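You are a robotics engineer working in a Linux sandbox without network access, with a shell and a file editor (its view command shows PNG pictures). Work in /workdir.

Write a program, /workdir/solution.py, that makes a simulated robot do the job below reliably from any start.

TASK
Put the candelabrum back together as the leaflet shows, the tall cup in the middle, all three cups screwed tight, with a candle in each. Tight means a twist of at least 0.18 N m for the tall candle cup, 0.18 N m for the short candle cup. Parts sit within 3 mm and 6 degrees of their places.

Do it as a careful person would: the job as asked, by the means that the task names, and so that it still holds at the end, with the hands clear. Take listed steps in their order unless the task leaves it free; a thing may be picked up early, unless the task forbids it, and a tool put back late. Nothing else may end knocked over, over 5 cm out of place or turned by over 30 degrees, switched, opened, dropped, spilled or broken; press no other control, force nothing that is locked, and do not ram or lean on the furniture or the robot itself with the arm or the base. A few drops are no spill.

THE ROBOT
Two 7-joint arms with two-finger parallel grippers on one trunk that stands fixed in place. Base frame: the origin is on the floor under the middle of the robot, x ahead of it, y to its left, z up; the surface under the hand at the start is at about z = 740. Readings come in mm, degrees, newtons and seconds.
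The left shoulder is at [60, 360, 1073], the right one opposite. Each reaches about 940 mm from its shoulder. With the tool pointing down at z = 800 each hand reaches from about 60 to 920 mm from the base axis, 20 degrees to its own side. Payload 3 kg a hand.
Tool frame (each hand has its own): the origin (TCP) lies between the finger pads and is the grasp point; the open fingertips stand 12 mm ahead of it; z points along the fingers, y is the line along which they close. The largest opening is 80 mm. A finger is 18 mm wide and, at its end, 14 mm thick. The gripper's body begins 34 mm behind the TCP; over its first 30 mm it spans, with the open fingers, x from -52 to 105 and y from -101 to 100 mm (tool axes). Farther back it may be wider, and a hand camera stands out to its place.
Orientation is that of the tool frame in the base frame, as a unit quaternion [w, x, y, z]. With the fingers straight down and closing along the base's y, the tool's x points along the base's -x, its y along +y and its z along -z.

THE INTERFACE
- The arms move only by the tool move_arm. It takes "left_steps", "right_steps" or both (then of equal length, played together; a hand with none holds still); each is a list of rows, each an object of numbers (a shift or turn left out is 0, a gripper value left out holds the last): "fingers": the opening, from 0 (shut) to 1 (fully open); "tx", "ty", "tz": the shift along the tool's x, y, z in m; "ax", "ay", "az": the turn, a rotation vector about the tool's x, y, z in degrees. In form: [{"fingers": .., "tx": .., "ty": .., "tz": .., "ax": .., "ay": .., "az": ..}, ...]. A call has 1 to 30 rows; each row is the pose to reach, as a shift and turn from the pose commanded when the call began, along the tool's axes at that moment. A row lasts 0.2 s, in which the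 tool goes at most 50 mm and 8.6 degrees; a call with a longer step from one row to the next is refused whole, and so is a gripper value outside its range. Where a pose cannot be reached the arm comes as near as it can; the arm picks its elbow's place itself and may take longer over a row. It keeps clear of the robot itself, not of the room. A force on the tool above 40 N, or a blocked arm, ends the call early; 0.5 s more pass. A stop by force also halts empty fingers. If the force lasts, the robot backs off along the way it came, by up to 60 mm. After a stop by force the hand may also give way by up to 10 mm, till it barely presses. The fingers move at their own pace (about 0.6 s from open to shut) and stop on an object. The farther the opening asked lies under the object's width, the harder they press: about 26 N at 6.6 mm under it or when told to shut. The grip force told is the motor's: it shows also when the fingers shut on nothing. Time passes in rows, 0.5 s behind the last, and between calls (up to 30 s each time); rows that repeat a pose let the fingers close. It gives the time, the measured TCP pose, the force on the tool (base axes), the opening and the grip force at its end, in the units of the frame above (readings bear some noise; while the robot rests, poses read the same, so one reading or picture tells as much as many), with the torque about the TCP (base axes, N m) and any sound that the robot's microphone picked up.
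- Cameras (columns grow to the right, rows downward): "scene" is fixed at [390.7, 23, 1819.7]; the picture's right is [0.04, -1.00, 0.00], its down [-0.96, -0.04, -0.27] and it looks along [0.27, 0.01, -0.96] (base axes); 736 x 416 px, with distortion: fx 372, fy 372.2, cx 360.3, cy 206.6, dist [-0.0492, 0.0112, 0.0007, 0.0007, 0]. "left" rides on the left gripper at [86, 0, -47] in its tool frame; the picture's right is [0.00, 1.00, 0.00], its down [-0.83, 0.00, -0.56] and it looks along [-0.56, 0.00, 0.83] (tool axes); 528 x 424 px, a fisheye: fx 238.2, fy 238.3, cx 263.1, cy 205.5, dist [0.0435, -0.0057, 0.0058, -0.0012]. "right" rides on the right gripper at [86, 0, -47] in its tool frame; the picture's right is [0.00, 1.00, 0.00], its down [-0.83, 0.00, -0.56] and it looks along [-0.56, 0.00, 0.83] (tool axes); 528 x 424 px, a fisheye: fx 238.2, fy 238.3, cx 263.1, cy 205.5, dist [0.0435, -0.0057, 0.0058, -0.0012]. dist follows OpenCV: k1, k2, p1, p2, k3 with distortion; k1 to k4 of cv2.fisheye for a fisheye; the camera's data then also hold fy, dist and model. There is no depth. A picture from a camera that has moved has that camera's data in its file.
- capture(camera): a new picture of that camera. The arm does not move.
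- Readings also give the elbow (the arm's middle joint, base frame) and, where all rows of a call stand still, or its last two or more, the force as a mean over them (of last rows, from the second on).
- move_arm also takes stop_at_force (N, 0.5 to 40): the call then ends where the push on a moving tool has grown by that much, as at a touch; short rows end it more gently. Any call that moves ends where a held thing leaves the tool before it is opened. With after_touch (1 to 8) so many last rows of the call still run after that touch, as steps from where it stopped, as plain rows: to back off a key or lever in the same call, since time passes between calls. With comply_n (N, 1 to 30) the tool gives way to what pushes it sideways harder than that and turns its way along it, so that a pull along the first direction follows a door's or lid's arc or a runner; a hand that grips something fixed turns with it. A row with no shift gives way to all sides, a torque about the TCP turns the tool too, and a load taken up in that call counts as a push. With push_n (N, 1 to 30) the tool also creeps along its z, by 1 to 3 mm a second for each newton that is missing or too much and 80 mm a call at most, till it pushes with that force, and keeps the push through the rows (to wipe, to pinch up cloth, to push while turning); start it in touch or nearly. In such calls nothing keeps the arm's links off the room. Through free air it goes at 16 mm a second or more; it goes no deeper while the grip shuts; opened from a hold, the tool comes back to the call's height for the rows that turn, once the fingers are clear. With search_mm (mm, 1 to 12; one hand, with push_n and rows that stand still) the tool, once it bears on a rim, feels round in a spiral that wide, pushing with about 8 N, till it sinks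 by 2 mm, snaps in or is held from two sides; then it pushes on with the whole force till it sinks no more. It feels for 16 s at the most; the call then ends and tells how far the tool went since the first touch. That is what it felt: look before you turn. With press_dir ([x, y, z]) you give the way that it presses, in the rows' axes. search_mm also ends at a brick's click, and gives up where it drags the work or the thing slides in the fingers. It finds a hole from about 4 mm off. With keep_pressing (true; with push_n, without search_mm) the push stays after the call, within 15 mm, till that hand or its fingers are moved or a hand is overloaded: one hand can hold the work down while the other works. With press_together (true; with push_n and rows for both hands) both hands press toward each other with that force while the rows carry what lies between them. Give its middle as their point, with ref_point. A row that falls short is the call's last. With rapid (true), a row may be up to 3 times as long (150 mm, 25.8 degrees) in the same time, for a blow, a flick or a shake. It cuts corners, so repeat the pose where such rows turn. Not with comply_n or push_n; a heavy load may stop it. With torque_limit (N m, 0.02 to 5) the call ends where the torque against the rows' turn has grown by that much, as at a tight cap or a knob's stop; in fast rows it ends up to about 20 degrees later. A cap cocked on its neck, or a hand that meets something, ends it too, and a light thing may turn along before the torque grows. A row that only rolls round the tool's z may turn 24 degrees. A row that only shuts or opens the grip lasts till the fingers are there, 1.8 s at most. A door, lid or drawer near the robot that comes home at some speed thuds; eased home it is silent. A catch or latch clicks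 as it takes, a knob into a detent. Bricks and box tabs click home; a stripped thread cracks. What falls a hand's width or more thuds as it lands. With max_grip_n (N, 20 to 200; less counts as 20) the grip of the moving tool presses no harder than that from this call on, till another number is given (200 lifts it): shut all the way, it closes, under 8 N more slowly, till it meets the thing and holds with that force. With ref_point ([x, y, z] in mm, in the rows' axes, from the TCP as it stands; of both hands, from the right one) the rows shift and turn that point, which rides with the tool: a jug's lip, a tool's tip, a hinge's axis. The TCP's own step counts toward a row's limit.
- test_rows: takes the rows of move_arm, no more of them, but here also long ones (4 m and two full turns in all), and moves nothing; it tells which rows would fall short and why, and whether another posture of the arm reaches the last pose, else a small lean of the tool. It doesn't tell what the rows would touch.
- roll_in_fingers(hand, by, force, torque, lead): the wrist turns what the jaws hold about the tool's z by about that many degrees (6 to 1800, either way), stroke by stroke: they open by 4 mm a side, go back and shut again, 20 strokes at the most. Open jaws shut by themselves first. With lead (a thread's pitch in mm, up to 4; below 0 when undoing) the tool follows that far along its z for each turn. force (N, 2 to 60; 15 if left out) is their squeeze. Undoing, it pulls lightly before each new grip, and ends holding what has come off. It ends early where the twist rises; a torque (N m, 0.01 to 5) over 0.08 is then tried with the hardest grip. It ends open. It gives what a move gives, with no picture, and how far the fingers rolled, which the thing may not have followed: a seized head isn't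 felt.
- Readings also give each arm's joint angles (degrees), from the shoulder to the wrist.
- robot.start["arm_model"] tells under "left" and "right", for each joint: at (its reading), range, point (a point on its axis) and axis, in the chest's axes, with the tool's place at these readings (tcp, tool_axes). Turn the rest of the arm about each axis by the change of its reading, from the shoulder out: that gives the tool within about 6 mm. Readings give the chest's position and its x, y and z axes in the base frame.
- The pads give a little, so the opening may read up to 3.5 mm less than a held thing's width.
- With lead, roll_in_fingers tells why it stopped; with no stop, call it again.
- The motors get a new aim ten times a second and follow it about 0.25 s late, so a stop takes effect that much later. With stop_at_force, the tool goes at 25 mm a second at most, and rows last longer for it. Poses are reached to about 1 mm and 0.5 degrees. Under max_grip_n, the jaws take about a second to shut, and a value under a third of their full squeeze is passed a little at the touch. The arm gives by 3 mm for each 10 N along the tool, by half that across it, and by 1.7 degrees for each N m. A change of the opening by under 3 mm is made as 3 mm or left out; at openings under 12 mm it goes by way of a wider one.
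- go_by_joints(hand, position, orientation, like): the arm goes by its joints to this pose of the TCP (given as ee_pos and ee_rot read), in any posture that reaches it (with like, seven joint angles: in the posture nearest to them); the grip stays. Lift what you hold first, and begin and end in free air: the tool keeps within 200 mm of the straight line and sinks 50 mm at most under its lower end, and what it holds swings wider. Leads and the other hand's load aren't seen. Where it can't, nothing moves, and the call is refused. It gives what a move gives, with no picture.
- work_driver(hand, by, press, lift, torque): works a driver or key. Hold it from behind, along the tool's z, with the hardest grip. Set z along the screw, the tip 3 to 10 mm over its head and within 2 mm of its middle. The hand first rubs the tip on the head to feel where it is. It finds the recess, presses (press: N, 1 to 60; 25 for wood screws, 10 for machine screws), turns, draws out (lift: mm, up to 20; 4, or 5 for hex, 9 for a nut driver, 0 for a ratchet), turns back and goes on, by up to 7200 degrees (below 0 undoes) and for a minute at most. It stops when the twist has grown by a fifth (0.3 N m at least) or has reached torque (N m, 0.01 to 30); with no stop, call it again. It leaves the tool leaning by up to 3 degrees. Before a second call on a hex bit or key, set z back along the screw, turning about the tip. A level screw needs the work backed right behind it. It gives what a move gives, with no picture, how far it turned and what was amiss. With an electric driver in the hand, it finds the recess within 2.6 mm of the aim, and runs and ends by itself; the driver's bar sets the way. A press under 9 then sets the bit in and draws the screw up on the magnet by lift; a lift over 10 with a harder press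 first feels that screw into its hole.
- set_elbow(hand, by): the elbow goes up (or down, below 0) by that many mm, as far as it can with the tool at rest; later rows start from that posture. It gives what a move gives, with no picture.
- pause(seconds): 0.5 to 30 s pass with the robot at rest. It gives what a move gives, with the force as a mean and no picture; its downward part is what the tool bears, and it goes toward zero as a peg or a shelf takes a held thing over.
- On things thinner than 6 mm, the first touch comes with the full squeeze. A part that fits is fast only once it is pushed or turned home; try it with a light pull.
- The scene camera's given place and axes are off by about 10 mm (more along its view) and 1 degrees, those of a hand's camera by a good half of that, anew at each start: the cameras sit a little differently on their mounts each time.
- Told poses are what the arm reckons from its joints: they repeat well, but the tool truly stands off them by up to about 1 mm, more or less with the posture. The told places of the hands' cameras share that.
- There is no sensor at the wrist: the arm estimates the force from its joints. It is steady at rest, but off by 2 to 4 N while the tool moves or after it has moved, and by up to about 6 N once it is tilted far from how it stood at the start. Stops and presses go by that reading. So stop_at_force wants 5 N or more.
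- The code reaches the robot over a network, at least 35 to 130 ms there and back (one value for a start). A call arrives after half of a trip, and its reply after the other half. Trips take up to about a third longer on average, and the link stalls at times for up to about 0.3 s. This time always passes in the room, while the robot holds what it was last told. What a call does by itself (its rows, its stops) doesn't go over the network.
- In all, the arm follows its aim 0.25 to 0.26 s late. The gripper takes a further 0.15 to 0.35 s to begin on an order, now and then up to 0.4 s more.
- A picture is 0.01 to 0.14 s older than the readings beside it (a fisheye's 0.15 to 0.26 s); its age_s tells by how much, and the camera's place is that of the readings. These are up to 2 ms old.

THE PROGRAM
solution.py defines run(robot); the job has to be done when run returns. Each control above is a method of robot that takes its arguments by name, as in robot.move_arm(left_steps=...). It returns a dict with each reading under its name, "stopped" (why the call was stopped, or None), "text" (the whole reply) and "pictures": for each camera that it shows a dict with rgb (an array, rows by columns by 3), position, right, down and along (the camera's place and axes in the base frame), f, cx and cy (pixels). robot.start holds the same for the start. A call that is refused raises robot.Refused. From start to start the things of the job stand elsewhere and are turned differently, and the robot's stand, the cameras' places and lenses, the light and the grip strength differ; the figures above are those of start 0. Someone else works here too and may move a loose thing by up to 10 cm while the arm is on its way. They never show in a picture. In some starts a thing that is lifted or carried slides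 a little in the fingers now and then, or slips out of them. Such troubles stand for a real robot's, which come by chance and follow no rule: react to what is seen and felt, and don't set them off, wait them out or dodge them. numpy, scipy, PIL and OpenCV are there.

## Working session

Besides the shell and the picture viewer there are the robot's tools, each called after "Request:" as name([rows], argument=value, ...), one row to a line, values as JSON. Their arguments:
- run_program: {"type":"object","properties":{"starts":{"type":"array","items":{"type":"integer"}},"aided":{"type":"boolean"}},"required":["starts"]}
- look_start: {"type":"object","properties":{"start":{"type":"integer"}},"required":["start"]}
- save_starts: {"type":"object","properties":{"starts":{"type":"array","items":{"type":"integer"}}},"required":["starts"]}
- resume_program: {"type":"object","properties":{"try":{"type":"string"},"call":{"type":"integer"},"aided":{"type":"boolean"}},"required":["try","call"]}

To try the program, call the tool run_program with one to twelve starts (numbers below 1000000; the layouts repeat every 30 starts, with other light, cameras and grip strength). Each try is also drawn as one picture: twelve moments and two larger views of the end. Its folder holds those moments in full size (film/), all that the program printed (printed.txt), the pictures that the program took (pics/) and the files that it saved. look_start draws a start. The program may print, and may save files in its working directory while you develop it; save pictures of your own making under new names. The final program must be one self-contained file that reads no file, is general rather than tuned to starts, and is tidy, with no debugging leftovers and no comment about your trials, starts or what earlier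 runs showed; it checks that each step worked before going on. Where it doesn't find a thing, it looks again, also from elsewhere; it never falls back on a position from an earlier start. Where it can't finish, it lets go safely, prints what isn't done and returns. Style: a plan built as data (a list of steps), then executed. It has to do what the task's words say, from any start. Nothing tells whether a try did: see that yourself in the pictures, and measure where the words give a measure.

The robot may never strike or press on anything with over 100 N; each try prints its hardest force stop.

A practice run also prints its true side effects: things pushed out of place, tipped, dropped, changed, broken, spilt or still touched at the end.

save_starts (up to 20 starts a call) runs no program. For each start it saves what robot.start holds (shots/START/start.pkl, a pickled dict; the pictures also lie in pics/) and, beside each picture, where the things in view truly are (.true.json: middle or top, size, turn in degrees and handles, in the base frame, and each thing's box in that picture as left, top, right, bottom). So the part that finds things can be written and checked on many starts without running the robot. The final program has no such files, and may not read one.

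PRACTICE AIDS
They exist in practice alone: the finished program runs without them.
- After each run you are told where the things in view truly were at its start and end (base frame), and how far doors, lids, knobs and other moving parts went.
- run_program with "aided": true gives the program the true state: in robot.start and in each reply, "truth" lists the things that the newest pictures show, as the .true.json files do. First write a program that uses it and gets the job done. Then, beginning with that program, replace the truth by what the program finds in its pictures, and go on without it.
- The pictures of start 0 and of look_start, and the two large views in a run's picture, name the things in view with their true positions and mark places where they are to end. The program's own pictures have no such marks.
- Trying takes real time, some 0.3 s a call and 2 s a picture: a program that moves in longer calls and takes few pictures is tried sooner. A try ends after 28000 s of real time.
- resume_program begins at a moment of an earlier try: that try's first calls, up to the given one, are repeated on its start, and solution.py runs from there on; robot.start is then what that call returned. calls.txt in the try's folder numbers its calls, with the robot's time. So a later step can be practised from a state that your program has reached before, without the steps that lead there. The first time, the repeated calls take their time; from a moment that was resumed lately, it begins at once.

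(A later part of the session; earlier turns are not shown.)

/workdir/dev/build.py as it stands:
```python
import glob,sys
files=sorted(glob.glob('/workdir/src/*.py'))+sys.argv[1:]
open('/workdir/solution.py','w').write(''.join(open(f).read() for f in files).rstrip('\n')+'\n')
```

Request:
run_program(starts=[210,211,212,213,214,215,216,217,218,219,220,221], aided=false)

```text
start 210: the program ran to its end; ended at 984 s after 399 calls; force stops 0; side effects: none; picture: runs/032_start210/film.png
truly, at the start (base frame, mm): marble base middle [529.0, 154.0, 829.0], turned -101.0 degrees; bell foot middle [536.0, 308.0, 750.0], turned -102.0 degrees; fluted stem middle [433.0, 300.0, 760.0], turned 19.0 degrees; ruby glass ball middle [597.0, 389.0, 754.0], turned 13.0 degrees; beaded collar middle [797.0, 141.0, 745.0], turned 75.0 degrees; cross arm middle [769.0, 448.0, 753.0], turned 54.0 degrees; spool neck middle [657.0, 98.0, 749.0], turned 124.0 degrees; drip pan middle [641.0, 26.0, 745.0], turned -176.0 degrees; dinner candle middle [642.0, -32.0, 773.0], turned -163.0 degrees; drip pan middle [807.0, 51.0, 745.0], turned 31.0 degrees; dinner candle middle [592.0, -122.0, 773.0], turned -100.0 degrees; drip pan middle [558.0, -25.0, 745.0], turned -67.0 degrees; dinner candle middle [889.0, -207.0, 773.0], turned -148.0 degrees; tall candle cup middle [700.0, 219.0, 755.0], turned -158.0 degrees; short candle cup middle [733.0, 61.0, 758.0], turned -122.0 degrees; short candle cup middle [623.0, -181.0, 758.0], turned -133.0 degrees
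truly, at the end (base frame, mm): marble base middle [528.0, 144.0, 829.0], turned -105.0 degrees; bell foot middle [529.0, 145.0, 785.0], turned -115.0 degrees; fluted stem middle [529.0, 144.0, 815.0], turned 6.0 degrees; ruby glass ball middle [529.0, 145.0, 849.0], turned 0.0 degrees; beaded collar middle [529.0, 145.0, 868.0], turned 62.0 degrees; cross arm middle [528.0, 144.0, 886.0], turned 62.0 degrees; spool neck middle [529.0, 145.0, 894.0], turned 154.0 degrees; drip pan middle [528.0, 144.0, 908.0], turned 170.0 degrees; dinner candle middle [488.0, 70.0, 939.0], turned -161.0 degrees; drip pan middle [568.0, 220.0, 890.0], turned -90.0 degrees; dinner candle middle [569.0, 219.0, 939.0], turned -99.0 degrees; drip pan middle [488.0, 70.0, 890.0], turned -1.0 degrees; dinner candle middle [528.0, 144.0, 966.0], turned -144.0 degrees; tall candle cup middle [528.0, 144.0, 929.0], turned 149.0 degrees; short candle cup middle [569.0, 219.0, 907.0], turned -146.0 degrees; short candle cup middle [488.0, 69.0, 907.0], turned -157.0 degrees
Trying again: the marble base has shifted.
The candelabrum is put together.

start 211: the program ran to its end; ended at 884 s after 382 calls; force stops 0; side effects: none; picture: runs/032_start211/film.png
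truly, at the start (base frame, mm): marble base middle [508.0, 293.0, 829.0], turned 79.0 degrees; bell foot middle [668.0, 264.0, 750.0], turned -133.0 degrees; fluted stem middle [539.0, 125.0, 760.0], turned -6.0 degrees; ruby glass ball middle [388.0, 441.0, 754.0], turned 78.0 degrees; beaded collar middle [755.0, 347.0, 745.0], turned 95.0 degrees; cross arm middle [742.0, 454.0, 753.0], turned 16.0 degrees; spool neck middle [753.0, 278.0, 749.0], turned 178.0 degrees; drip pan middle [571.0, 21.0, 745.0], turned -57.0 degrees; dinner candle middle [450.0, 144.0, 773.0], turned -44.0 degrees; drip pan middle [478.0, -228.0, 745.0], turned -154.0 degrees; dinner candle middle [713.0, 151.0, 773.0], turned 33.0 degrees; drip pan middle [366.0, 55.0, 745.0], turned -140.0 degrees; dinner candle middle [816.0, -205.0, 773.0], turned -105.0 degrees; tall candle cup middle [645.0, 4.0, 755.0], turned -99.0 degrees; short candle cup middle [627.0, 158.0, 758.0], turned 90.0 degrees; short candle cup middle [601.0, -90.0, 758.0], turned 130.0 degrees
truly, at the end (base frame, mm): marble base middle [508.0, 293.0, 829.0], turned 79.0 degrees; bell foot middle [508.0, 293.0, 785.0], turned -142.0 degrees; fluted stem middle [509.0, 293.0, 815.0], turned -15.0 degrees; ruby glass ball middle [508.0, 293.0, 849.0], turned 68.0 degrees; beaded collar middle [509.0, 293.0, 868.0], turned 100.0 degrees; cross arm middle [509.0, 293.0, 886.0], turned 81.0 degrees; drip pan middle [495.0, 210.0, 890.0], turned 24.0 degrees; dinner candle middle [494.0, 209.0, 939.0], turned -51.0 degrees; drip pan middle [522.0, 377.0, 890.0], turned 92.0 degrees; dinner candle middle [523.0, 378.0, 939.0], turned 40.0 degrees; drip pan middle [508.0, 293.0, 908.0], turned -150.0 degrees;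 dinner candle middle [507.0, 293.0, 966.0], turned 19.0 degrees; tall candle cup middle [508.0, 293.0, 929.0], turned -144.0 degrees; short candle cup middle [523.0, 377.0, 907.0], turned 55.0 degrees; short candle cup middle [495.0, 209.0, 907.0], turned 110.0 degrees; knurled nut middle [610.0, -522.0, 832.0], turned -90.0 degrees
Trying again: the tall candle cup isn't where it was.
The candelabrum is put together.

start 212: the program ran to its end; ended at 954 s after 390 calls; force stops 0; side effects: none; picture: runs/032_start212/film.png
truly, at the start (base frame, mm): marble base middle [660.0, 215.0, 829.0], turned -90.0 degrees; bell foot middle [689.0, 376.0, 750.0], turned 5.0 degrees; fluted stem middle [560.0, 256.0, 760.0], turned 91.0 degrees; ruby glass ball middle [782.0, 485.0, 754.0], turned 169.0 degrees; beaded collar middle [864.0, 134.0, 745.0], turned -127.0 degrees; cross arm middle [481.0, 487.0, 753.0], turned -42.0 degrees; spool neck middle [470.0, 232.0, 749.0], turned -144.0 degrees; drip pan middle [519.0, 154.0, 745.0], turned -51.0 degrees; dinner candle middle [890.0, -199.0, 773.0], turned -164.0 degrees; drip pan middle [782.0, 119.0, 745.0], turned -170.0 degrees; dinner candle middle [757.0, 50.0, 773.0], turned -39.0 degrees; drip pan middle [673.0, -141.0, 745.0], turned -50.0 degrees; dinner candle middle [669.0, -12.0, 773.0], turned 100.0 degrees; tall candle cup middle [783.0, 269.0, 755.0], turned -113.0 degrees; short candle cup middle [590.0, 104.0, 758.0], turned 57.0 degrees; short candle cup middle [513.0, 60.0, 758.0], turned -20.0 degrees
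truly, at the end (base frame, mm): marble base middle [660.0, 216.0, 829.0], turned -92.0 degrees; bell foot middle [661.0, 216.0, 785.0], turned 5.0 degrees; fluted stem middle [661.0, 216.0, 815.0], turned 94.0 degrees; ruby glass ball middle [660.0, 215.0, 849.0], turned 168.0 degrees; beaded collar middle [660.0, 215.0, 868.0], turned -128.0 degrees; cross arm middle [660.0, 216.0, 886.0], turned 14.0 degrees; spool neck middle [660.0, 215.0, 894.0], turned -130.0 degrees; drip pan middle [660.0, 215.0, 908.0], turned -51.0 degrees; dinner candle middle [661.0, 215.0, 966.0], turned -162.0 degrees; drip pan middle [578.0, 195.0, 890.0], turned 130.0 degrees; dinner candle middle [578.0, 195.0, 939.0], turned -40.0 degrees; drip pan middle [743.0, 237.0, 890.0], turned -52.0 degrees; dinner candle middle [743.0, 237.0, 939.0], turned 97.0 degrees; tall candle cup middle [660.0, 216.0, 929.0], turned 17.0 degrees; short candle cup middle [743.0, 236.0, 907.0], turned 38.0 degrees; short candle cup middle [578.0, 195.0, 907.0], turned 22.0 degrees
Trying again: the tall candle cup isn't where it was.
The candelabrum is put together.

start 213: the program ran to its end; ended at 980 s after 408 calls; force stops 0; side effects: none; picture: runs/032_start213/film.png
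truly, at the start (base frame, mm): marble base middle [702.0, 250.0, 829.0], turned -72.0 degrees; bell foot middle [522.0, 131.0, 750.0], turned 75.0 degrees; fluted stem middle [685.0, 563.0, 760.0], turned 86.0 degrees; ruby glass ball middle [635.0, 376.0, 754.0], turned -172.0 degrees; beaded collar middle [862.0, 202.0, 745.0], turned 50.0 degrees; cross arm middle [829.0, 485.0, 753.0], turned 112.0 degrees; spool neck middle [631.0, 481.0, 749.0], turned 49.0 degrees; drip pan middle [719.0, 388.0, 745.0], turned -143.0 degrees; dinner candle middle [833.0, 304.0, 773.0], turned 73.0 degrees; drip pan middle [611.0, 0.0, 745.0], turned -170.0 degrees; dinner candle middle [598.0, -240.0, 773.0], turned -20.0 degrees; drip pan middle [440.0, 111.0, 745.0], turned 164.0 degrees; dinner candle middle [879.0, -74.0, 773.0], turned -169.0 degrees; tall candle cup middle [798.0, 116.0, 755.0], turned 52.0 degrees; short candle cup middle [637.0, 65.0, 758.0], turned 127.0 degrees; short candle cup middle [711.0, -135.0, 758.0], turned 79.0 degrees
truly, at the end (base frame, mm): marble base middle [672.0, 245.0, 829.0], turned -73.0 degrees; bell foot middle [672.0, 246.0, 785.0], turned 78.0 degrees; fluted stem middle [672.0, 245.0, 815.0], turned 74.0 degrees; ruby glass ball middle [672.0, 245.0, 849.0], turned 176.0 degrees; beaded collar middle [672.0, 245.0, 868.0], turned 53.0 degrees; cross arm middle [673.0, 245.0, 886.0], turned 78.0 degrees; spool neck middle [672.0, 245.0, 894.0], turned 52.0 degrees; drip pan middle [672.0, 245.0, 908.0], turned -140.0 degrees; dinner candle middle [654.0, 161.0, 939.0], turned 77.0 degrees; drip pan middle [655.0, 162.0, 890.0], turned -151.0 degrees; dinner candle middle [690.0, 328.0, 939.0], turned -17.0 degrees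; drip pan middle [690.0, 328.0, 890.0], turned 47.0 degrees; dinner candle middle [673.0, 246.0, 966.0], turned -152.0 degrees; tall candle cup middle [672.0, 245.0, 929.0], turned -6.0 degrees; short candle cup middle [691.0, 328.0, 907.0], turned 107.0 degrees; short candle cup middle [654.0, 162.0, 907.0], turned 90.0 degrees
The candelabrum is put together.

start 214: the program ran to its end; ended at 995 s after 408 calls; force stops 0; side effects: none; picture: runs/032_start214/film.png
truly, at the start (base frame, mm): marble base middle [643.0, 221.0, 829.0], turned 0.0 degrees; bell foot middle [478.0, 168.0, 750.0], turned -35.0 degrees; fluted stem middle [397.0, 498.0, 760.0], turned 118.0 degrees; ruby glass ball middle [665.0, 472.0, 754.0], turned -6.0 degrees; beaded collar middle [520.0, 323.0, 745.0], turned 133.0 degrees; cross arm middle [779.0, 405.0, 753.0], turned 95.0 degrees; spool neck middle [702.0, 394.0, 749.0], turned 116.0 degrees; drip pan middle [703.0, 73.0, 745.0], turned 158.0 degrees; dinner candle middle [757.0, -13.0, 773.0], turned 132.0 degrees; drip pan middle [512.0, -213.0, 745.0], turned 157.0 degrees; dinner candle middle [785.0, -80.0, 773.0], turned -20.0 degrees; drip pan middle [509.0, 29.0, 745.0], turned -69.0 degrees; dinner candle middle [867.0, -144.0, 773.0], turned -92.0 degrees; tall candle cup middle [558.0, 105.0, 755.0], turned -126.0 degrees; short candle cup middle [544.0, -88.0, 758.0], turned -78.0 degrees; short candle cup middle [624.0, -109.0, 758.0], turned -4.0 degrees
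truly, at the end (base frame, mm): marble base middle [642.0, 221.0, 829.0], turned 0.0 degrees; bell foot middle [643.0, 221.0, 785.0], turned -32.0 degrees; fluted stem middle [642.0, 221.0, 815.0], turned 119.0 degrees; ruby glass ball middle [643.0, 221.0, 849.0], turned -2.0 degrees; beaded collar middle [642.0, 221.0, 868.0], turned 133.0 degrees; cross arm middle [642.0, 221.0, 886.0], turned 76.0 degrees; spool neck middle [643.0, 221.0, 894.0], turned 116.0 degrees; drip pan middle [642.0, 221.0, 908.0], turned -126.0 degrees; dinner candle middle [621.0, 138.0, 939.0], turned 134.0 degrees; drip pan middle [663.0, 303.0, 890.0], turned 37.0 degrees; dinner candle middle [664.0, 302.0, 939.0], turned -19.0 degrees; drip pan middle [621.0, 139.0, 890.0], turned 97.0 degrees; dinner candle middle [643.0, 221.0, 966.0], turned -76.0 degrees; tall candle cup middle [642.0, 221.0, 929.0], turned 169.0 degrees; short candle cup middle [663.0, 303.0, 907.0], turned -100.0 degrees; short candle cup middle [621.0, 138.0, 907.0], turned -25.0 degrees
The candelabrum is put together.

start 215: the program ran to its end; ended at 1071 s after 438 calls; force stops 0; side effects: none; picture: runs/032_start215/film.png
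truly, at the start (base frame, mm): marble base middle [583.0, 273.0, 829.0], turned -168.0 degrees; bell foot middle [687.0, 533.0, 750.0], turned 160.0 degrees; fluted stem middle [564.0, 571.0, 760.0], turned -22.0 degrees; ruby glass ball middle [561.0, 415.0, 754.0], turned 53.0 degrees; beaded collar middle [443.0, 436.0, 745.0], turned -35.0 degrees; cross arm middle [756.0, 372.0, 753.0], turned -119.0 degrees; spool neck middle [439.0, 525.0, 749.0], turned -170.0 degrees; drip pan middle [525.0, -66.0, 745.0], turned -114.0 degrees; dinner candle middle [576.0, 140.0, 773.0], turned -23.0 degrees; drip pan middle [852.0, 14.0, 745.0], turned 128.0 degrees; dinner candle middle [659.0, -29.0, 773.0], turned 126.0 degrees; drip pan middle [750.0, 224.0, 745.0], turned -94.0 degrees; dinner candle middle [787.0, -120.0, 773.0], turned 130.0 degrees; tall candle cup middle [493.0, 22.0, 755.0], turned -43.0 degrees; short candle cup middle [493.0, 141.0, 758.0], turned -152.0 degrees; short candle cup middle [670.0, -117.0, 758.0], turned 138.0 degrees
truly, at the end (base frame, mm): marble base middle [583.0, 268.0, 829.0], turned -171.0 degrees; bell foot middle [582.0, 268.0, 785.0], turned 155.0 degrees; fluted stem middle [583.0, 268.0, 815.0], turned -35.0 degrees; ruby glass ball middle [583.0, 268.0, 849.0], turned 39.0 degrees; beaded collar middle [583.0, 269.0, 868.0], turned -46.0 degrees; cross arm middle [582.0, 268.0, 886.0], turned -118.0 degrees; spool neck middle [583.0, 268.0, 894.0], turned -168.0 degrees; drip pan middle [543.0, 193.0, 890.0], turned 25.0 degrees; dinner candle middle [541.0, 193.0, 939.0], turned -22.0 degrees; drip pan middle [622.0, 344.0, 890.0], turned 130.0 degrees; dinner candle middle [621.0, 343.0, 939.0], turned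 126.0 degrees; drip pan middle [582.0, 268.0, 908.0], turned -93.0 degrees; dinner candle middle [583.0, 269.0, 966.0], turned -152.0 degrees; tall candle cup middle [583.0, 268.0, 929.0], turned -100.0 degrees; short candle cup middle [622.0, 343.0, 907.0], turned 128.0 degrees; short candle cup middle [542.0, 193.0, 907.0], turned 89.0 degrees
Trying again: the tall candle cup slipped out of the fingers.
Trying again: the tall candle cup slipped out of the fingers.
Trying again: the marble base has shifted.
The candelabrum is put together.

start 216: the program ran to its end; ended at 1002 s after 399 calls; force stops 0; side effects: none; picture: runs/032_start216/film.png
truly, at the start (base frame, mm): marble base middle [660.0, 215.0, 829.0], turned -90.0 degrees; bell foot middle [582.0, 431.0, 750.0], turned 68.0 degrees; fluted stem middle [785.0, 208.0, 760.0], turned 70.0 degrees; ruby glass ball middle [692.0, 327.0, 754.0], turned 166.0 degrees; beaded collar middle [812.0, 270.0, 745.0], turned -84.0 degrees; cross arm middle [831.0, 417.0, 753.0], turned -100.0 degrees; spool neck middle [660.0, 389.0, 749.0], turned -22.0 degrees; drip pan middle [447.0, 222.0, 745.0], turned 77.0 degrees; dinner candle middle [815.0, 119.0, 773.0], turned -143.0 degrees; drip pan middle [617.0, -156.0, 745.0], turned -151.0 degrees; dinner candle middle [480.0, 20.0, 773.0], turned 49.0 degrees; drip pan middle [614.0, -23.0, 745.0], turned -111.0 degrees; dinner candle middle [733.0, -112.0, 773.0], turned 64.0 degrees; tall candle cup middle [532.0, 243.0, 755.0], turned 146.0 degrees; short candle cup middle [616.0, 103.0, 758.0], turned 31.0 degrees; short candle cup middle [690.0, -184.0, 758.0], turned -33.0 degrees
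truly, at the end (base frame, mm): marble base middle [660.0, 215.0, 829.0], turned -90.0 degrees; bell foot middle [660.0, 215.0, 785.0], turned 70.0 degrees; fluted stem middle [660.0, 215.0, 815.0], turned 71.0 degrees; ruby glass ball middle [660.0, 215.0, 849.0], turned 165.0 degrees; beaded collar middle [660.0, 215.0, 868.0], turned -82.0 degrees; cross arm middle [660.0, 215.0, 886.0], turned -74.0 degrees; spool neck middle [660.0, 214.0, 894.0], turned -7.0 degrees; drip pan middle [660.0, 215.0, 908.0], turned 62.0 degrees; dinner candle middle [682.0, 133.0, 939.0], turned -140.0 degrees; drip pan middle [637.0, 296.0, 890.0], turned 149.0 degrees; dinner candle middle [637.0, 297.0, 939.0], turned 51.0 degrees; drip pan middle [683.0, 133.0, 890.0], turned -5.0 degrees; dinner candle middle [660.0, 215.0, 966.0], turned 68.0 degrees; tall candle cup middle [660.0, 215.0, 929.0], turned 108.0 degrees; short candle cup middle [637.0, 297.0, 907.0], turned -20.0 degrees; short candle cup middle [683.0, 133.0, 907.0], turned -114.0 degrees
The candelabrum is put together.

start 217: the program ran to its end; ended at 1016 s after 411 calls; force stops 0; side effects: none; picture: runs/032_start217/film.png
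truly, at the start (base frame, mm): marble base middle [738.0, 257.0, 829.0], turned -87.0 degrees; bell foot middle [751.0, 398.0, 750.0], turned 13.0 degrees; fluted stem middle [759.0, 612.0, 760.0], turned 46.0 degrees; ruby glass ball middle [757.0, 547.0, 754.0], turned 82.0 degrees; beaded collar middle [909.0, 261.0, 745.0], turned 155.0 degrees; cross arm middle [842.0, 487.0, 753.0], turned -176.0 degrees; spool neck middle [662.0, 433.0, 749.0], turned -94.0 degrees; drip pan middle [602.0, 250.0, 745.0], turned 27.0 degrees; dinner candle middle [772.0, 15.0, 773.0], turned 92.0 degrees; drip pan middle [504.0, 82.0, 745.0], turned -25.0 degrees; dinner candle middle [521.0, 145.0, 773.0], turned 72.0 degrees; drip pan middle [700.0, -2.0, 745.0], turned -147.0 degrees; dinner candle middle [548.0, 0.0, 773.0], turned 135.0 degrees; tall candle cup middle [851.0, 153.0, 755.0], turned -70.0 degrees; short candle cup middle [691.0, 125.0, 758.0], turned 61.0 degrees; short candle cup middle [747.0, 65.0, 758.0], turned -83.0 degrees
truly, at the end (base frame, mm): marble base middle [707.0, 331.0, 829.0], turned -88.0 degrees; bell foot middle [707.0, 331.0, 785.0], turned -5.0 degrees; fluted stem middle [708.0, 331.0, 815.0], turned 42.0 degrees; ruby glass ball middle [707.0, 331.0, 849.0], turned 83.0 degrees; beaded collar middle [708.0, 331.0, 868.0], turned 152.0 degrees; cross arm middle [707.0, 331.0, 886.0], turned -108.0 degrees; spool neck middle [707.0, 331.0, 894.0], turned -113.0 degrees; drip pan middle [707.0, 331.0, 908.0], turned 69.0 degrees; dinner candle middle [733.0, 413.0, 939.0], turned 89.0 degrees; drip pan middle [681.0, 251.0, 890.0], turned 93.0 degrees; dinner candle middle [682.0, 251.0, 939.0], turned 69.0 degrees; drip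 pan middle [733.0, 413.0, 890.0], turned 90.0 degrees; dinner candle middle [707.0, 331.0, 966.0], turned 132.0 degrees; tall candle cup middle [707.0, 331.0, 929.0], turned -143.0 degrees; short candle cup middle [733.0, 412.0, 907.0], turned 19.0 degrees; short candle cup middle [681.0, 250.0, 907.0], turned -140.0 degrees
The candelabrum is put together.

start 218: the program ran to its end; ended at 1129 s after 463 calls; force stops 0; side effects: none; picture: runs/032_start218/film.png
truly, at the start (base frame, mm): marble base middle [649.0, 138.0, 829.0], turned -91.0 degrees; bell foot middle [765.0, 460.0, 750.0], turned -85.0 degrees; fluted stem middle [663.0, 409.0, 760.0], turned -24.0 degrees; ruby glass ball middle [779.0, 375.0, 754.0], turned -105.0 degrees; beaded collar middle [445.0, 285.0, 745.0], turned 167.0 degrees; cross arm middle [732.0, 301.0, 753.0], turned -11.0 degrees; spool neck middle [571.0, 275.0, 749.0], turned 42.0 degrees; drip pan middle [472.0, 108.0, 745.0], turned -60.0 degrees; dinner candle middle [751.0, 74.0, 773.0], turned -136.0 degrees; drip pan middle [859.0, 118.0, 745.0], turned -128.0 degrees; dinner candle middle [540.0, 0.0, 773.0], turned -120.0 degrees; drip pan middle [453.0, -190.0, 745.0], turned -51.0 degrees; dinner candle middle [869.0, -158.0, 773.0], turned 92.0 degrees; tall candle cup middle [701.0, 9.0, 755.0], turned -3.0 degrees; short candle cup middle [779.0, 148.0, 758.0], turned -154.0 degrees; short candle cup middle [602.0, -117.0, 758.0], turned 140.0 degrees
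truly, at the end (base frame, mm): marble base middle [619.0, 138.0, 829.0], turned -92.0 degrees; bell foot middle [619.0, 137.0, 785.0], turned -88.0 degrees; fluted stem middle [619.0, 138.0, 815.0], turned -33.0 degrees; ruby glass ball middle [619.0, 138.0, 849.0], turned -120.0 degrees; beaded collar middle [619.0, 138.0, 868.0], turned 159.0 degrees; cross arm middle [619.0, 138.0, 886.0], turned 68.0 degrees; spool neck middle [619.0, 137.0, 894.0], turned -25.0 degrees; drip pan middle [619.0, 138.0, 908.0], turned -113.0 degrees; dinner candle middle [652.0, 217.0, 939.0], turned -144.0 degrees; drip pan middle [587.0, 60.0, 890.0], turned 180.0 degrees; dinner candle middle [586.0, 60.0, 939.0], turned -140.0 degrees; drip pan middle [652.0, 217.0, 890.0], turned -164.0 degrees; dinner candle middle [619.0, 138.0, 966.0], turned 99.0 degrees; tall candle cup middle [619.0, 138.0, 929.0], turned 67.0 degrees; short candle cup middle [652.0, 217.0, 907.0], turned -167.0 degrees; short candle cup middle [587.0, 59.0, 907.0], turned 128.0 degrees
Trying again: the ruby glass ball slipped out of the fingers.
The candelabrum is put together.

start 219: the program ran to its end; ended at 986 s after 429 calls; force stops 1, the hardest at 40 N; side effects: none; picture: runs/032_start219/film.png
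truly, at the start (base frame, mm): marble base middle [455.0, 275.0, 829.0], turned 23.0 degrees; bell foot middle [768.0, 39.0, 750.0], turned 98.0 degrees; fluted stem middle [596.0, 350.0, 760.0], turned 120.0 degrees; ruby glass ball middle [501.0, 409.0, 754.0], turned -165.0 degrees; beaded collar middle [682.0, 6.0, 745.0], turned 170.0 degrees; cross arm middle [770.0, 426.0, 753.0], turned -80.0 degrees; spool neck middle [467.0, 475.0, 749.0], turned -38.0 degrees; drip pan middle [677.0, 133.0, 745.0], turned -47.0 degrees; dinner candle middle [589.0, 249.0, 773.0], turned 19.0 degrees; drip pan middle [433.0, 80.0, 745.0], turned 81.0 degrees; dinner candle middle [536.0, 43.0, 773.0], turned 178.0 degrees; drip pan middle [577.0, -152.0, 745.0], turned -117.0 degrees; dinner candle middle [786.0, -219.0, 773.0], turned -135.0 degrees; tall candle cup middle [707.0, 269.0, 755.0], turned -86.0 degrees; short candle cup middle [542.0, 130.0, 758.0], turned -102.0 degrees; short candle cup middle [649.0, -68.0, 758.0], turned 165.0 degrees
truly, at the end (base frame, mm): marble base middle [455.0, 275.0, 829.0], turned 23.0 degrees; bell foot middle [455.0, 275.0, 785.0], turned 100.0 degrees; fluted stem middle [455.0, 275.0, 815.0], turned 120.0 degrees; ruby glass ball middle [455.0, 275.0, 849.0], turned -168.0 degrees; beaded collar middle [454.0, 275.0, 868.0], turned 172.0 degrees; cross arm middle [454.0, 275.0, 886.0], turned -103.0 degrees; drip pan middle [435.0, 193.0, 890.0], turned 14.0 degrees; dinner candle middle [435.0, 192.0, 939.0], turned 21.0 degrees; drip pan middle [455.0, 275.0, 908.0], turned 98.0 degrees; dinner candle middle [474.0, 357.0, 939.0], turned 179.0 degrees; drip pan middle [475.0, 358.0, 890.0], turned 116.0 degrees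; dinner candle middle [455.0, 274.0, 966.0], turned -133.0 degrees; tall candle cup middle [455.0, 275.0, 929.0], turned -141.0 degrees; short candle cup middle [474.0, 358.0, 907.0], turned -123.0 degrees; short candle cup middle [435.0, 192.0, 907.0], turned 145.0 degrees; knurled nut middle [610.0, -522.0, 832.0], turned -90.0 degrees
Trying again: the ruby glass ball isn't where it was.
Trying again: the drip pan slipped out of the fingers.
The candelabrum is put together.

start 220: the program ran to its end; ended at 1022 s after 397 calls; force stops 0; side effects: none; picture: runs/032_start220/film.png
truly, at the start (base frame, mm): marble base middle [603.0, 79.0, 829.0], turned -95.0 degrees; bell foot middle [792.0, 341.0, 750.0], turned -93.0 degrees; fluted stem middle [724.0, 420.0, 760.0], turned -82.0 degrees; ruby glass ball middle [438.0, 366.0, 754.0], turned 166.0 degrees; beaded collar middle [477.0, 165.0, 745.0], turned 95.0 degrees; cross arm middle [740.0, 263.0, 753.0], turned -9.0 degrees; spool neck middle [549.0, 213.0, 749.0], turned 129.0 degrees; drip pan middle [529.0, -112.0, 745.0], turned -44.0 degrees; dinner candle middle [430.0, 104.0, 773.0], turned -155.0 degrees; drip pan middle [753.0, 120.0, 745.0], turned -155.0 degrees; dinner candle middle [655.0, 189.0, 773.0], turned -13.0 degrees; drip pan middle [519.0, -207.0, 745.0], turned 171.0 degrees; dinner candle middle [837.0, -19.0, 773.0], turned -77.0 degrees; tall candle cup middle [464.0, 282.0, 755.0], turned 71.0 degrees; short candle cup middle [823.0, 79.0, 758.0], turned -98.0 degrees; short candle cup middle [631.0, -147.0, 758.0], turned 105.0 degrees
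truly, at the end (base frame, mm): marble base middle [603.0, 77.0, 829.0], turned -96.0 degrees; bell foot middle [603.0, 77.0, 785.0], turned -89.0 degrees; fluted stem middle [603.0, 77.0, 815.0], turned -100.0 degrees; ruby glass ball middle [603.0, 77.0, 849.0], turned 166.0 degrees; beaded collar middle [603.0, 77.0, 868.0], turned 96.0 degrees; cross arm middle [603.0, 77.0, 886.0], turned 31.0 degrees; spool neck middle [603.0, 77.0, 894.0], turned 175.0 degrees; drip pan middle [530.0, 34.0, 890.0], turned 33.0 degrees; dinner candle middle [676.0, 120.0, 939.0], turned -153.0 degrees; drip pan middle [603.0, 77.0, 908.0], turned -154.0 degrees; dinner candle middle [530.0, 34.0, 939.0], turned -12.0 degrees; drip pan middle [677.0, 120.0, 890.0], turned 52.0 degrees; dinner candle middle [604.0, 78.0, 966.0], turned -77.0 degrees; tall candle cup middle [603.0, 77.0, 929.0], turned 38.0 degrees; short candle cup middle [676.0, 120.0, 907.0], turned -121.0 degrees; short candle cup middle [530.0, 34.0, 907.0], turned 83.0 degrees
Trying again: the bell foot isn't where it was.
The candelabrum is put together.

start 221: the program ran to its end; ended at 1086 s after 451 calls; force stops 0; side effects: none; picture: runs/032_start221/film.png
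truly, at the start (base frame, mm): marble base middle [801.0, 192.0, 829.0], turned 67.0 degrees; bell foot middle [800.0, 382.0, 750.0], turned -151.0 degrees; fluted stem middle [682.0, 340.0, 760.0], turned 39.0 degrees; ruby glass ball middle [634.0, 238.0, 754.0], turned -143.0 degrees; beaded collar middle [688.0, 407.0, 745.0], turned -15.0 degrees; cross arm middle [523.0, 375.0, 753.0], turned 2.0 degrees; spool neck middle [908.0, 395.0, 749.0], turned 44.0 degrees; drip pan middle [506.0, 144.0, 745.0], turned 177.0 degrees; dinner candle middle [674.0, 130.0, 773.0], turned 4.0 degrees; drip pan middle [626.0, -42.0, 745.0], turned 116.0 degrees; dinner candle middle [921.0, 131.0, 773.0], turned 86.0 degrees; drip pan middle [493.0, 51.0, 745.0], turned -157.0 degrees; dinner candle middle [621.0, -225.0, 773.0], turned -5.0 degrees; tall candle cup middle [649.0, 39.0, 755.0], turned 110.0 degrees; short candle cup middle [776.0, -1.0, 758.0], turned -75.0 degrees; short candle cup middle [548.0, -189.0, 758.0], turned -120.0 degrees
truly, at the end (base frame, mm): marble base middle [801.0, 251.0, 829.0], turned 67.0 degrees; bell foot middle [801.0, 251.0, 785.0], turned -160.0 degrees; fluted stem middle [801.0, 251.0, 815.0], turned 30.0 degrees; ruby glass ball middle [801.0, 251.0, 849.0], turned -133.0 degrees; beaded collar middle [802.0, 251.0, 868.0], turned -24.0 degrees; cross arm middle [801.0, 251.0, 886.0], turned 80.0 degrees; spool neck middle [802.0, 251.0, 894.0], turned -100.0 degrees; drip pan middle [802.0, 251.0, 908.0], turned 147.0 degrees; dinner candle middle [816.0, 334.0, 939.0], turned -142.0 degrees; drip pan middle [815.0, 335.0, 890.0], turned 5.0 degrees; dinner candle middle [787.0, 167.0, 939.0], turned 101.0 degrees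; drip pan middle [786.0, 167.0, 890.0], turned -90.0 degrees; dinner candle middle [801.0, 251.0, 966.0], turned -13.0 degrees; tall candle cup middle [801.0, 251.0, 929.0], turned 26.0 degrees; short candle cup middle [816.0, 335.0, 907.0], turned -89.0 degrees; short candle cup middle [787.0, 167.0, 907.0], turned -140.0 degrees
Trying again: the drip pan isn't where it was.
The candelabrum is put together.
```

View /workdir/runs/032_start219/film.png

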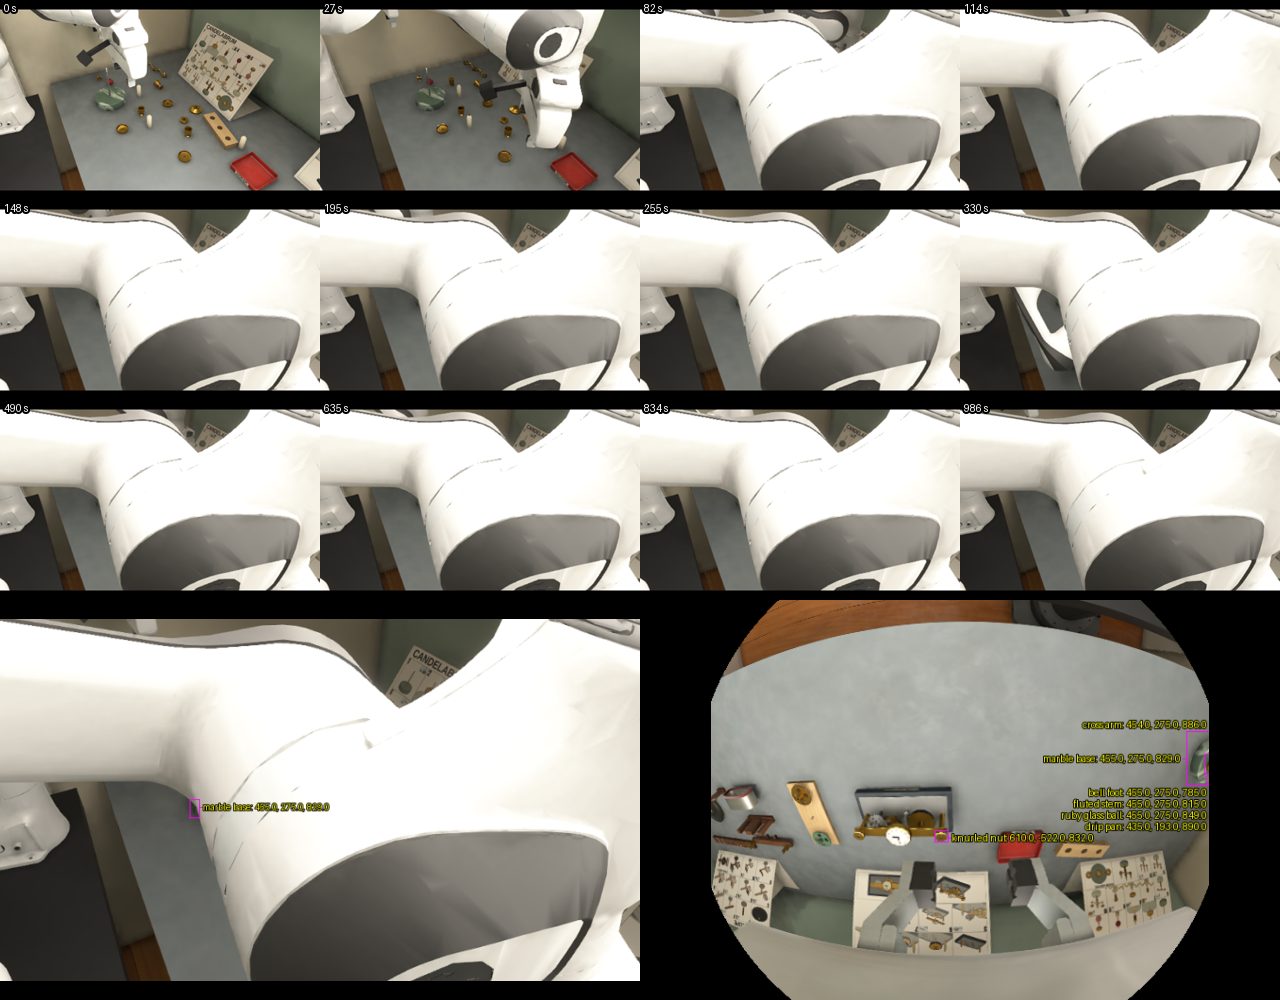

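```bash
cd /workdir && ls runs/032_start219 runs/032_start219/film | head -40; grep -n -i -E "stop|force" runs/032_start219/calls.txt | head -10; head -3 runs/032_start219/calls.txt
```

```text
runs/032_start219:
calls.txt
film
film.png
pics
printed.txt
solution.py

runs/032_start219/film:
00_0s.png
01_27s.png
02_82s.png
03_114s.png
04_148s.png
05_195s.png
06_255s.png
07_330s.png
08_490s.png
09_635s.png
10_834s.png
11_986s.png
1 2.1 s move_arm
2 3.3 s go_by_joints
3 4.9 s move_arm
```

```bash
cd /workdir && cat > /tmp/m32.py <<'E'
import glob, cv2, numpy as np, json
rows=[]
for s in (211,219):
    fs=sorted(glob.glob(f'/workdir/runs/032_start{s}/pics/*left*.png'))
    print(s,len(fs),fs[-1])
    n=len(fs)
    idx=np.linspace(int(n*0.36),n-1,8).astype(int)
    ims=[]
    for i in idx:
        im=cv2.imread(fs[i]); im=cv2.resize(im,(396,318))
        cv2.putText(im,f'{s} {fs[i].split("/")[-1]}',(4,14),0,0.5,(0,255,255),1)
        ims.append(im)
    rows+= [np.hstack(ims[:4]),np.hstack(ims[4:])]
cv2.imwrite('/tmp/m32.png',np.vstack(rows))
E
python /tmp/m32.py; sed -n 100,108p runs/032_start219/calls.txt
```

```text
211 79 /workdir/runs/032_start211/pics/405_left.png
219 86 /workdir/runs/032_start219/pics/469_left.png
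100 213.4 s capture
101 215.4 s move_arm
102 215.4 s capture
103 217.0 s move_arm
104 218.9 s move_arm
105 220.8 s move_arm
106 225.9 s move_arm
107 226.0 s capture
108 228.0 s move_arm
```

View /tmp/m32.png

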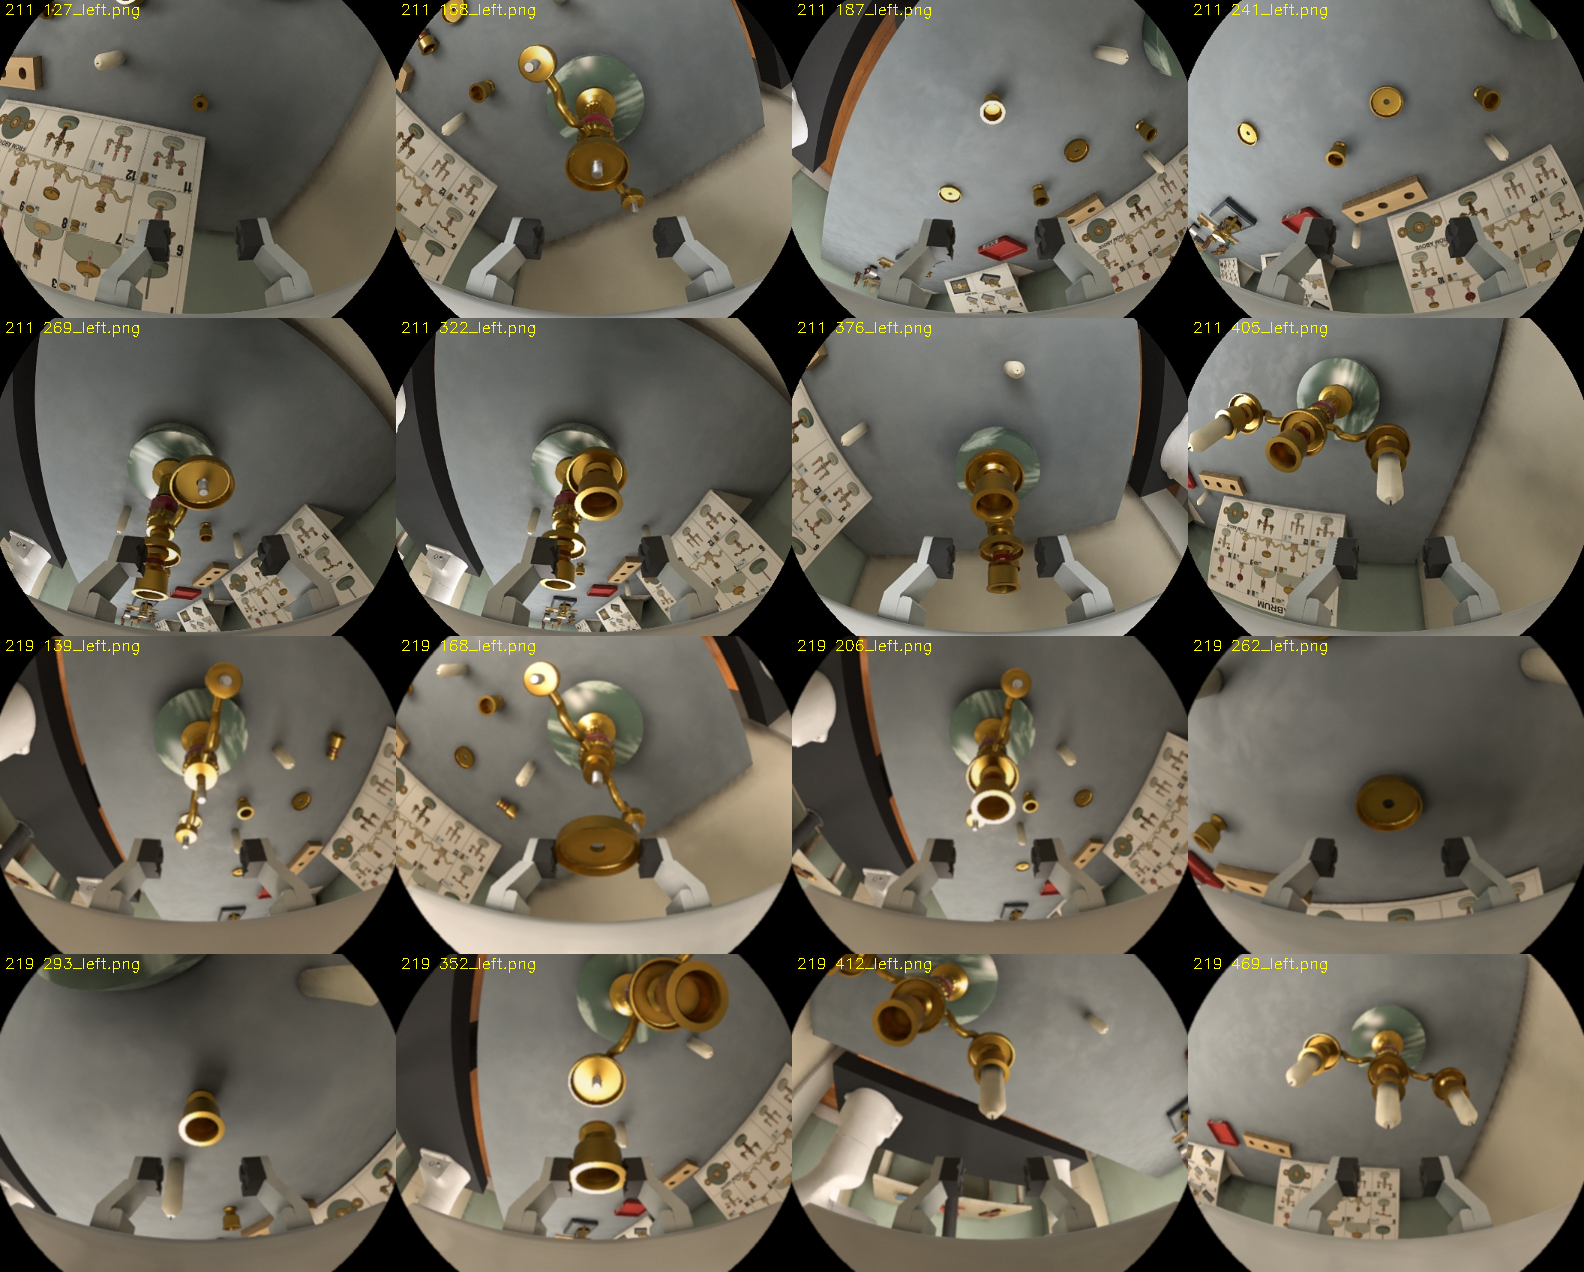

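```bash
cd /workdir && cp solution.py /tmp/solution_032.py && rm -rf /tmp/src_032 && cp -r src /tmp/src_032 && md5sum solution.py && python dev/build.py dev/spy.py dev/run_spy.py && cat dev/c8.py | head -40
```

```text
69e4a36db30915d83016f1785ffb8d6b  solution.py
# after a batch: stops, elbows while rolling, twists
import json,glob,sys,re,numpy as np
for f in sorted(glob.glob(f'/workdir/runs/{sys.argv[1]}*/trace.jsonl')):
    R=[json.loads(l) for l in open(f)]; log=open(f.replace('trace.jsonl','log.txt')).read()
    print(f.split('/')[3],'twists',re.findall(r'twist \w+ [\d.]+ -> ([-\d.]+)',log),'rolls',[(r['kw']['hand'][0],round(r[r['kw']['hand']+'_elbow'][1]),round(r['fingers rolled'])) for r in R if r['call']=='roll_in_fingers'])
    for r in R:
        s=r.get('stopped')
        if s and not any(k in s for k in('as much as was asked','sank and bears','twist at the wrist rose')): print('    ',r['n'],r['call'],s[:150])
```

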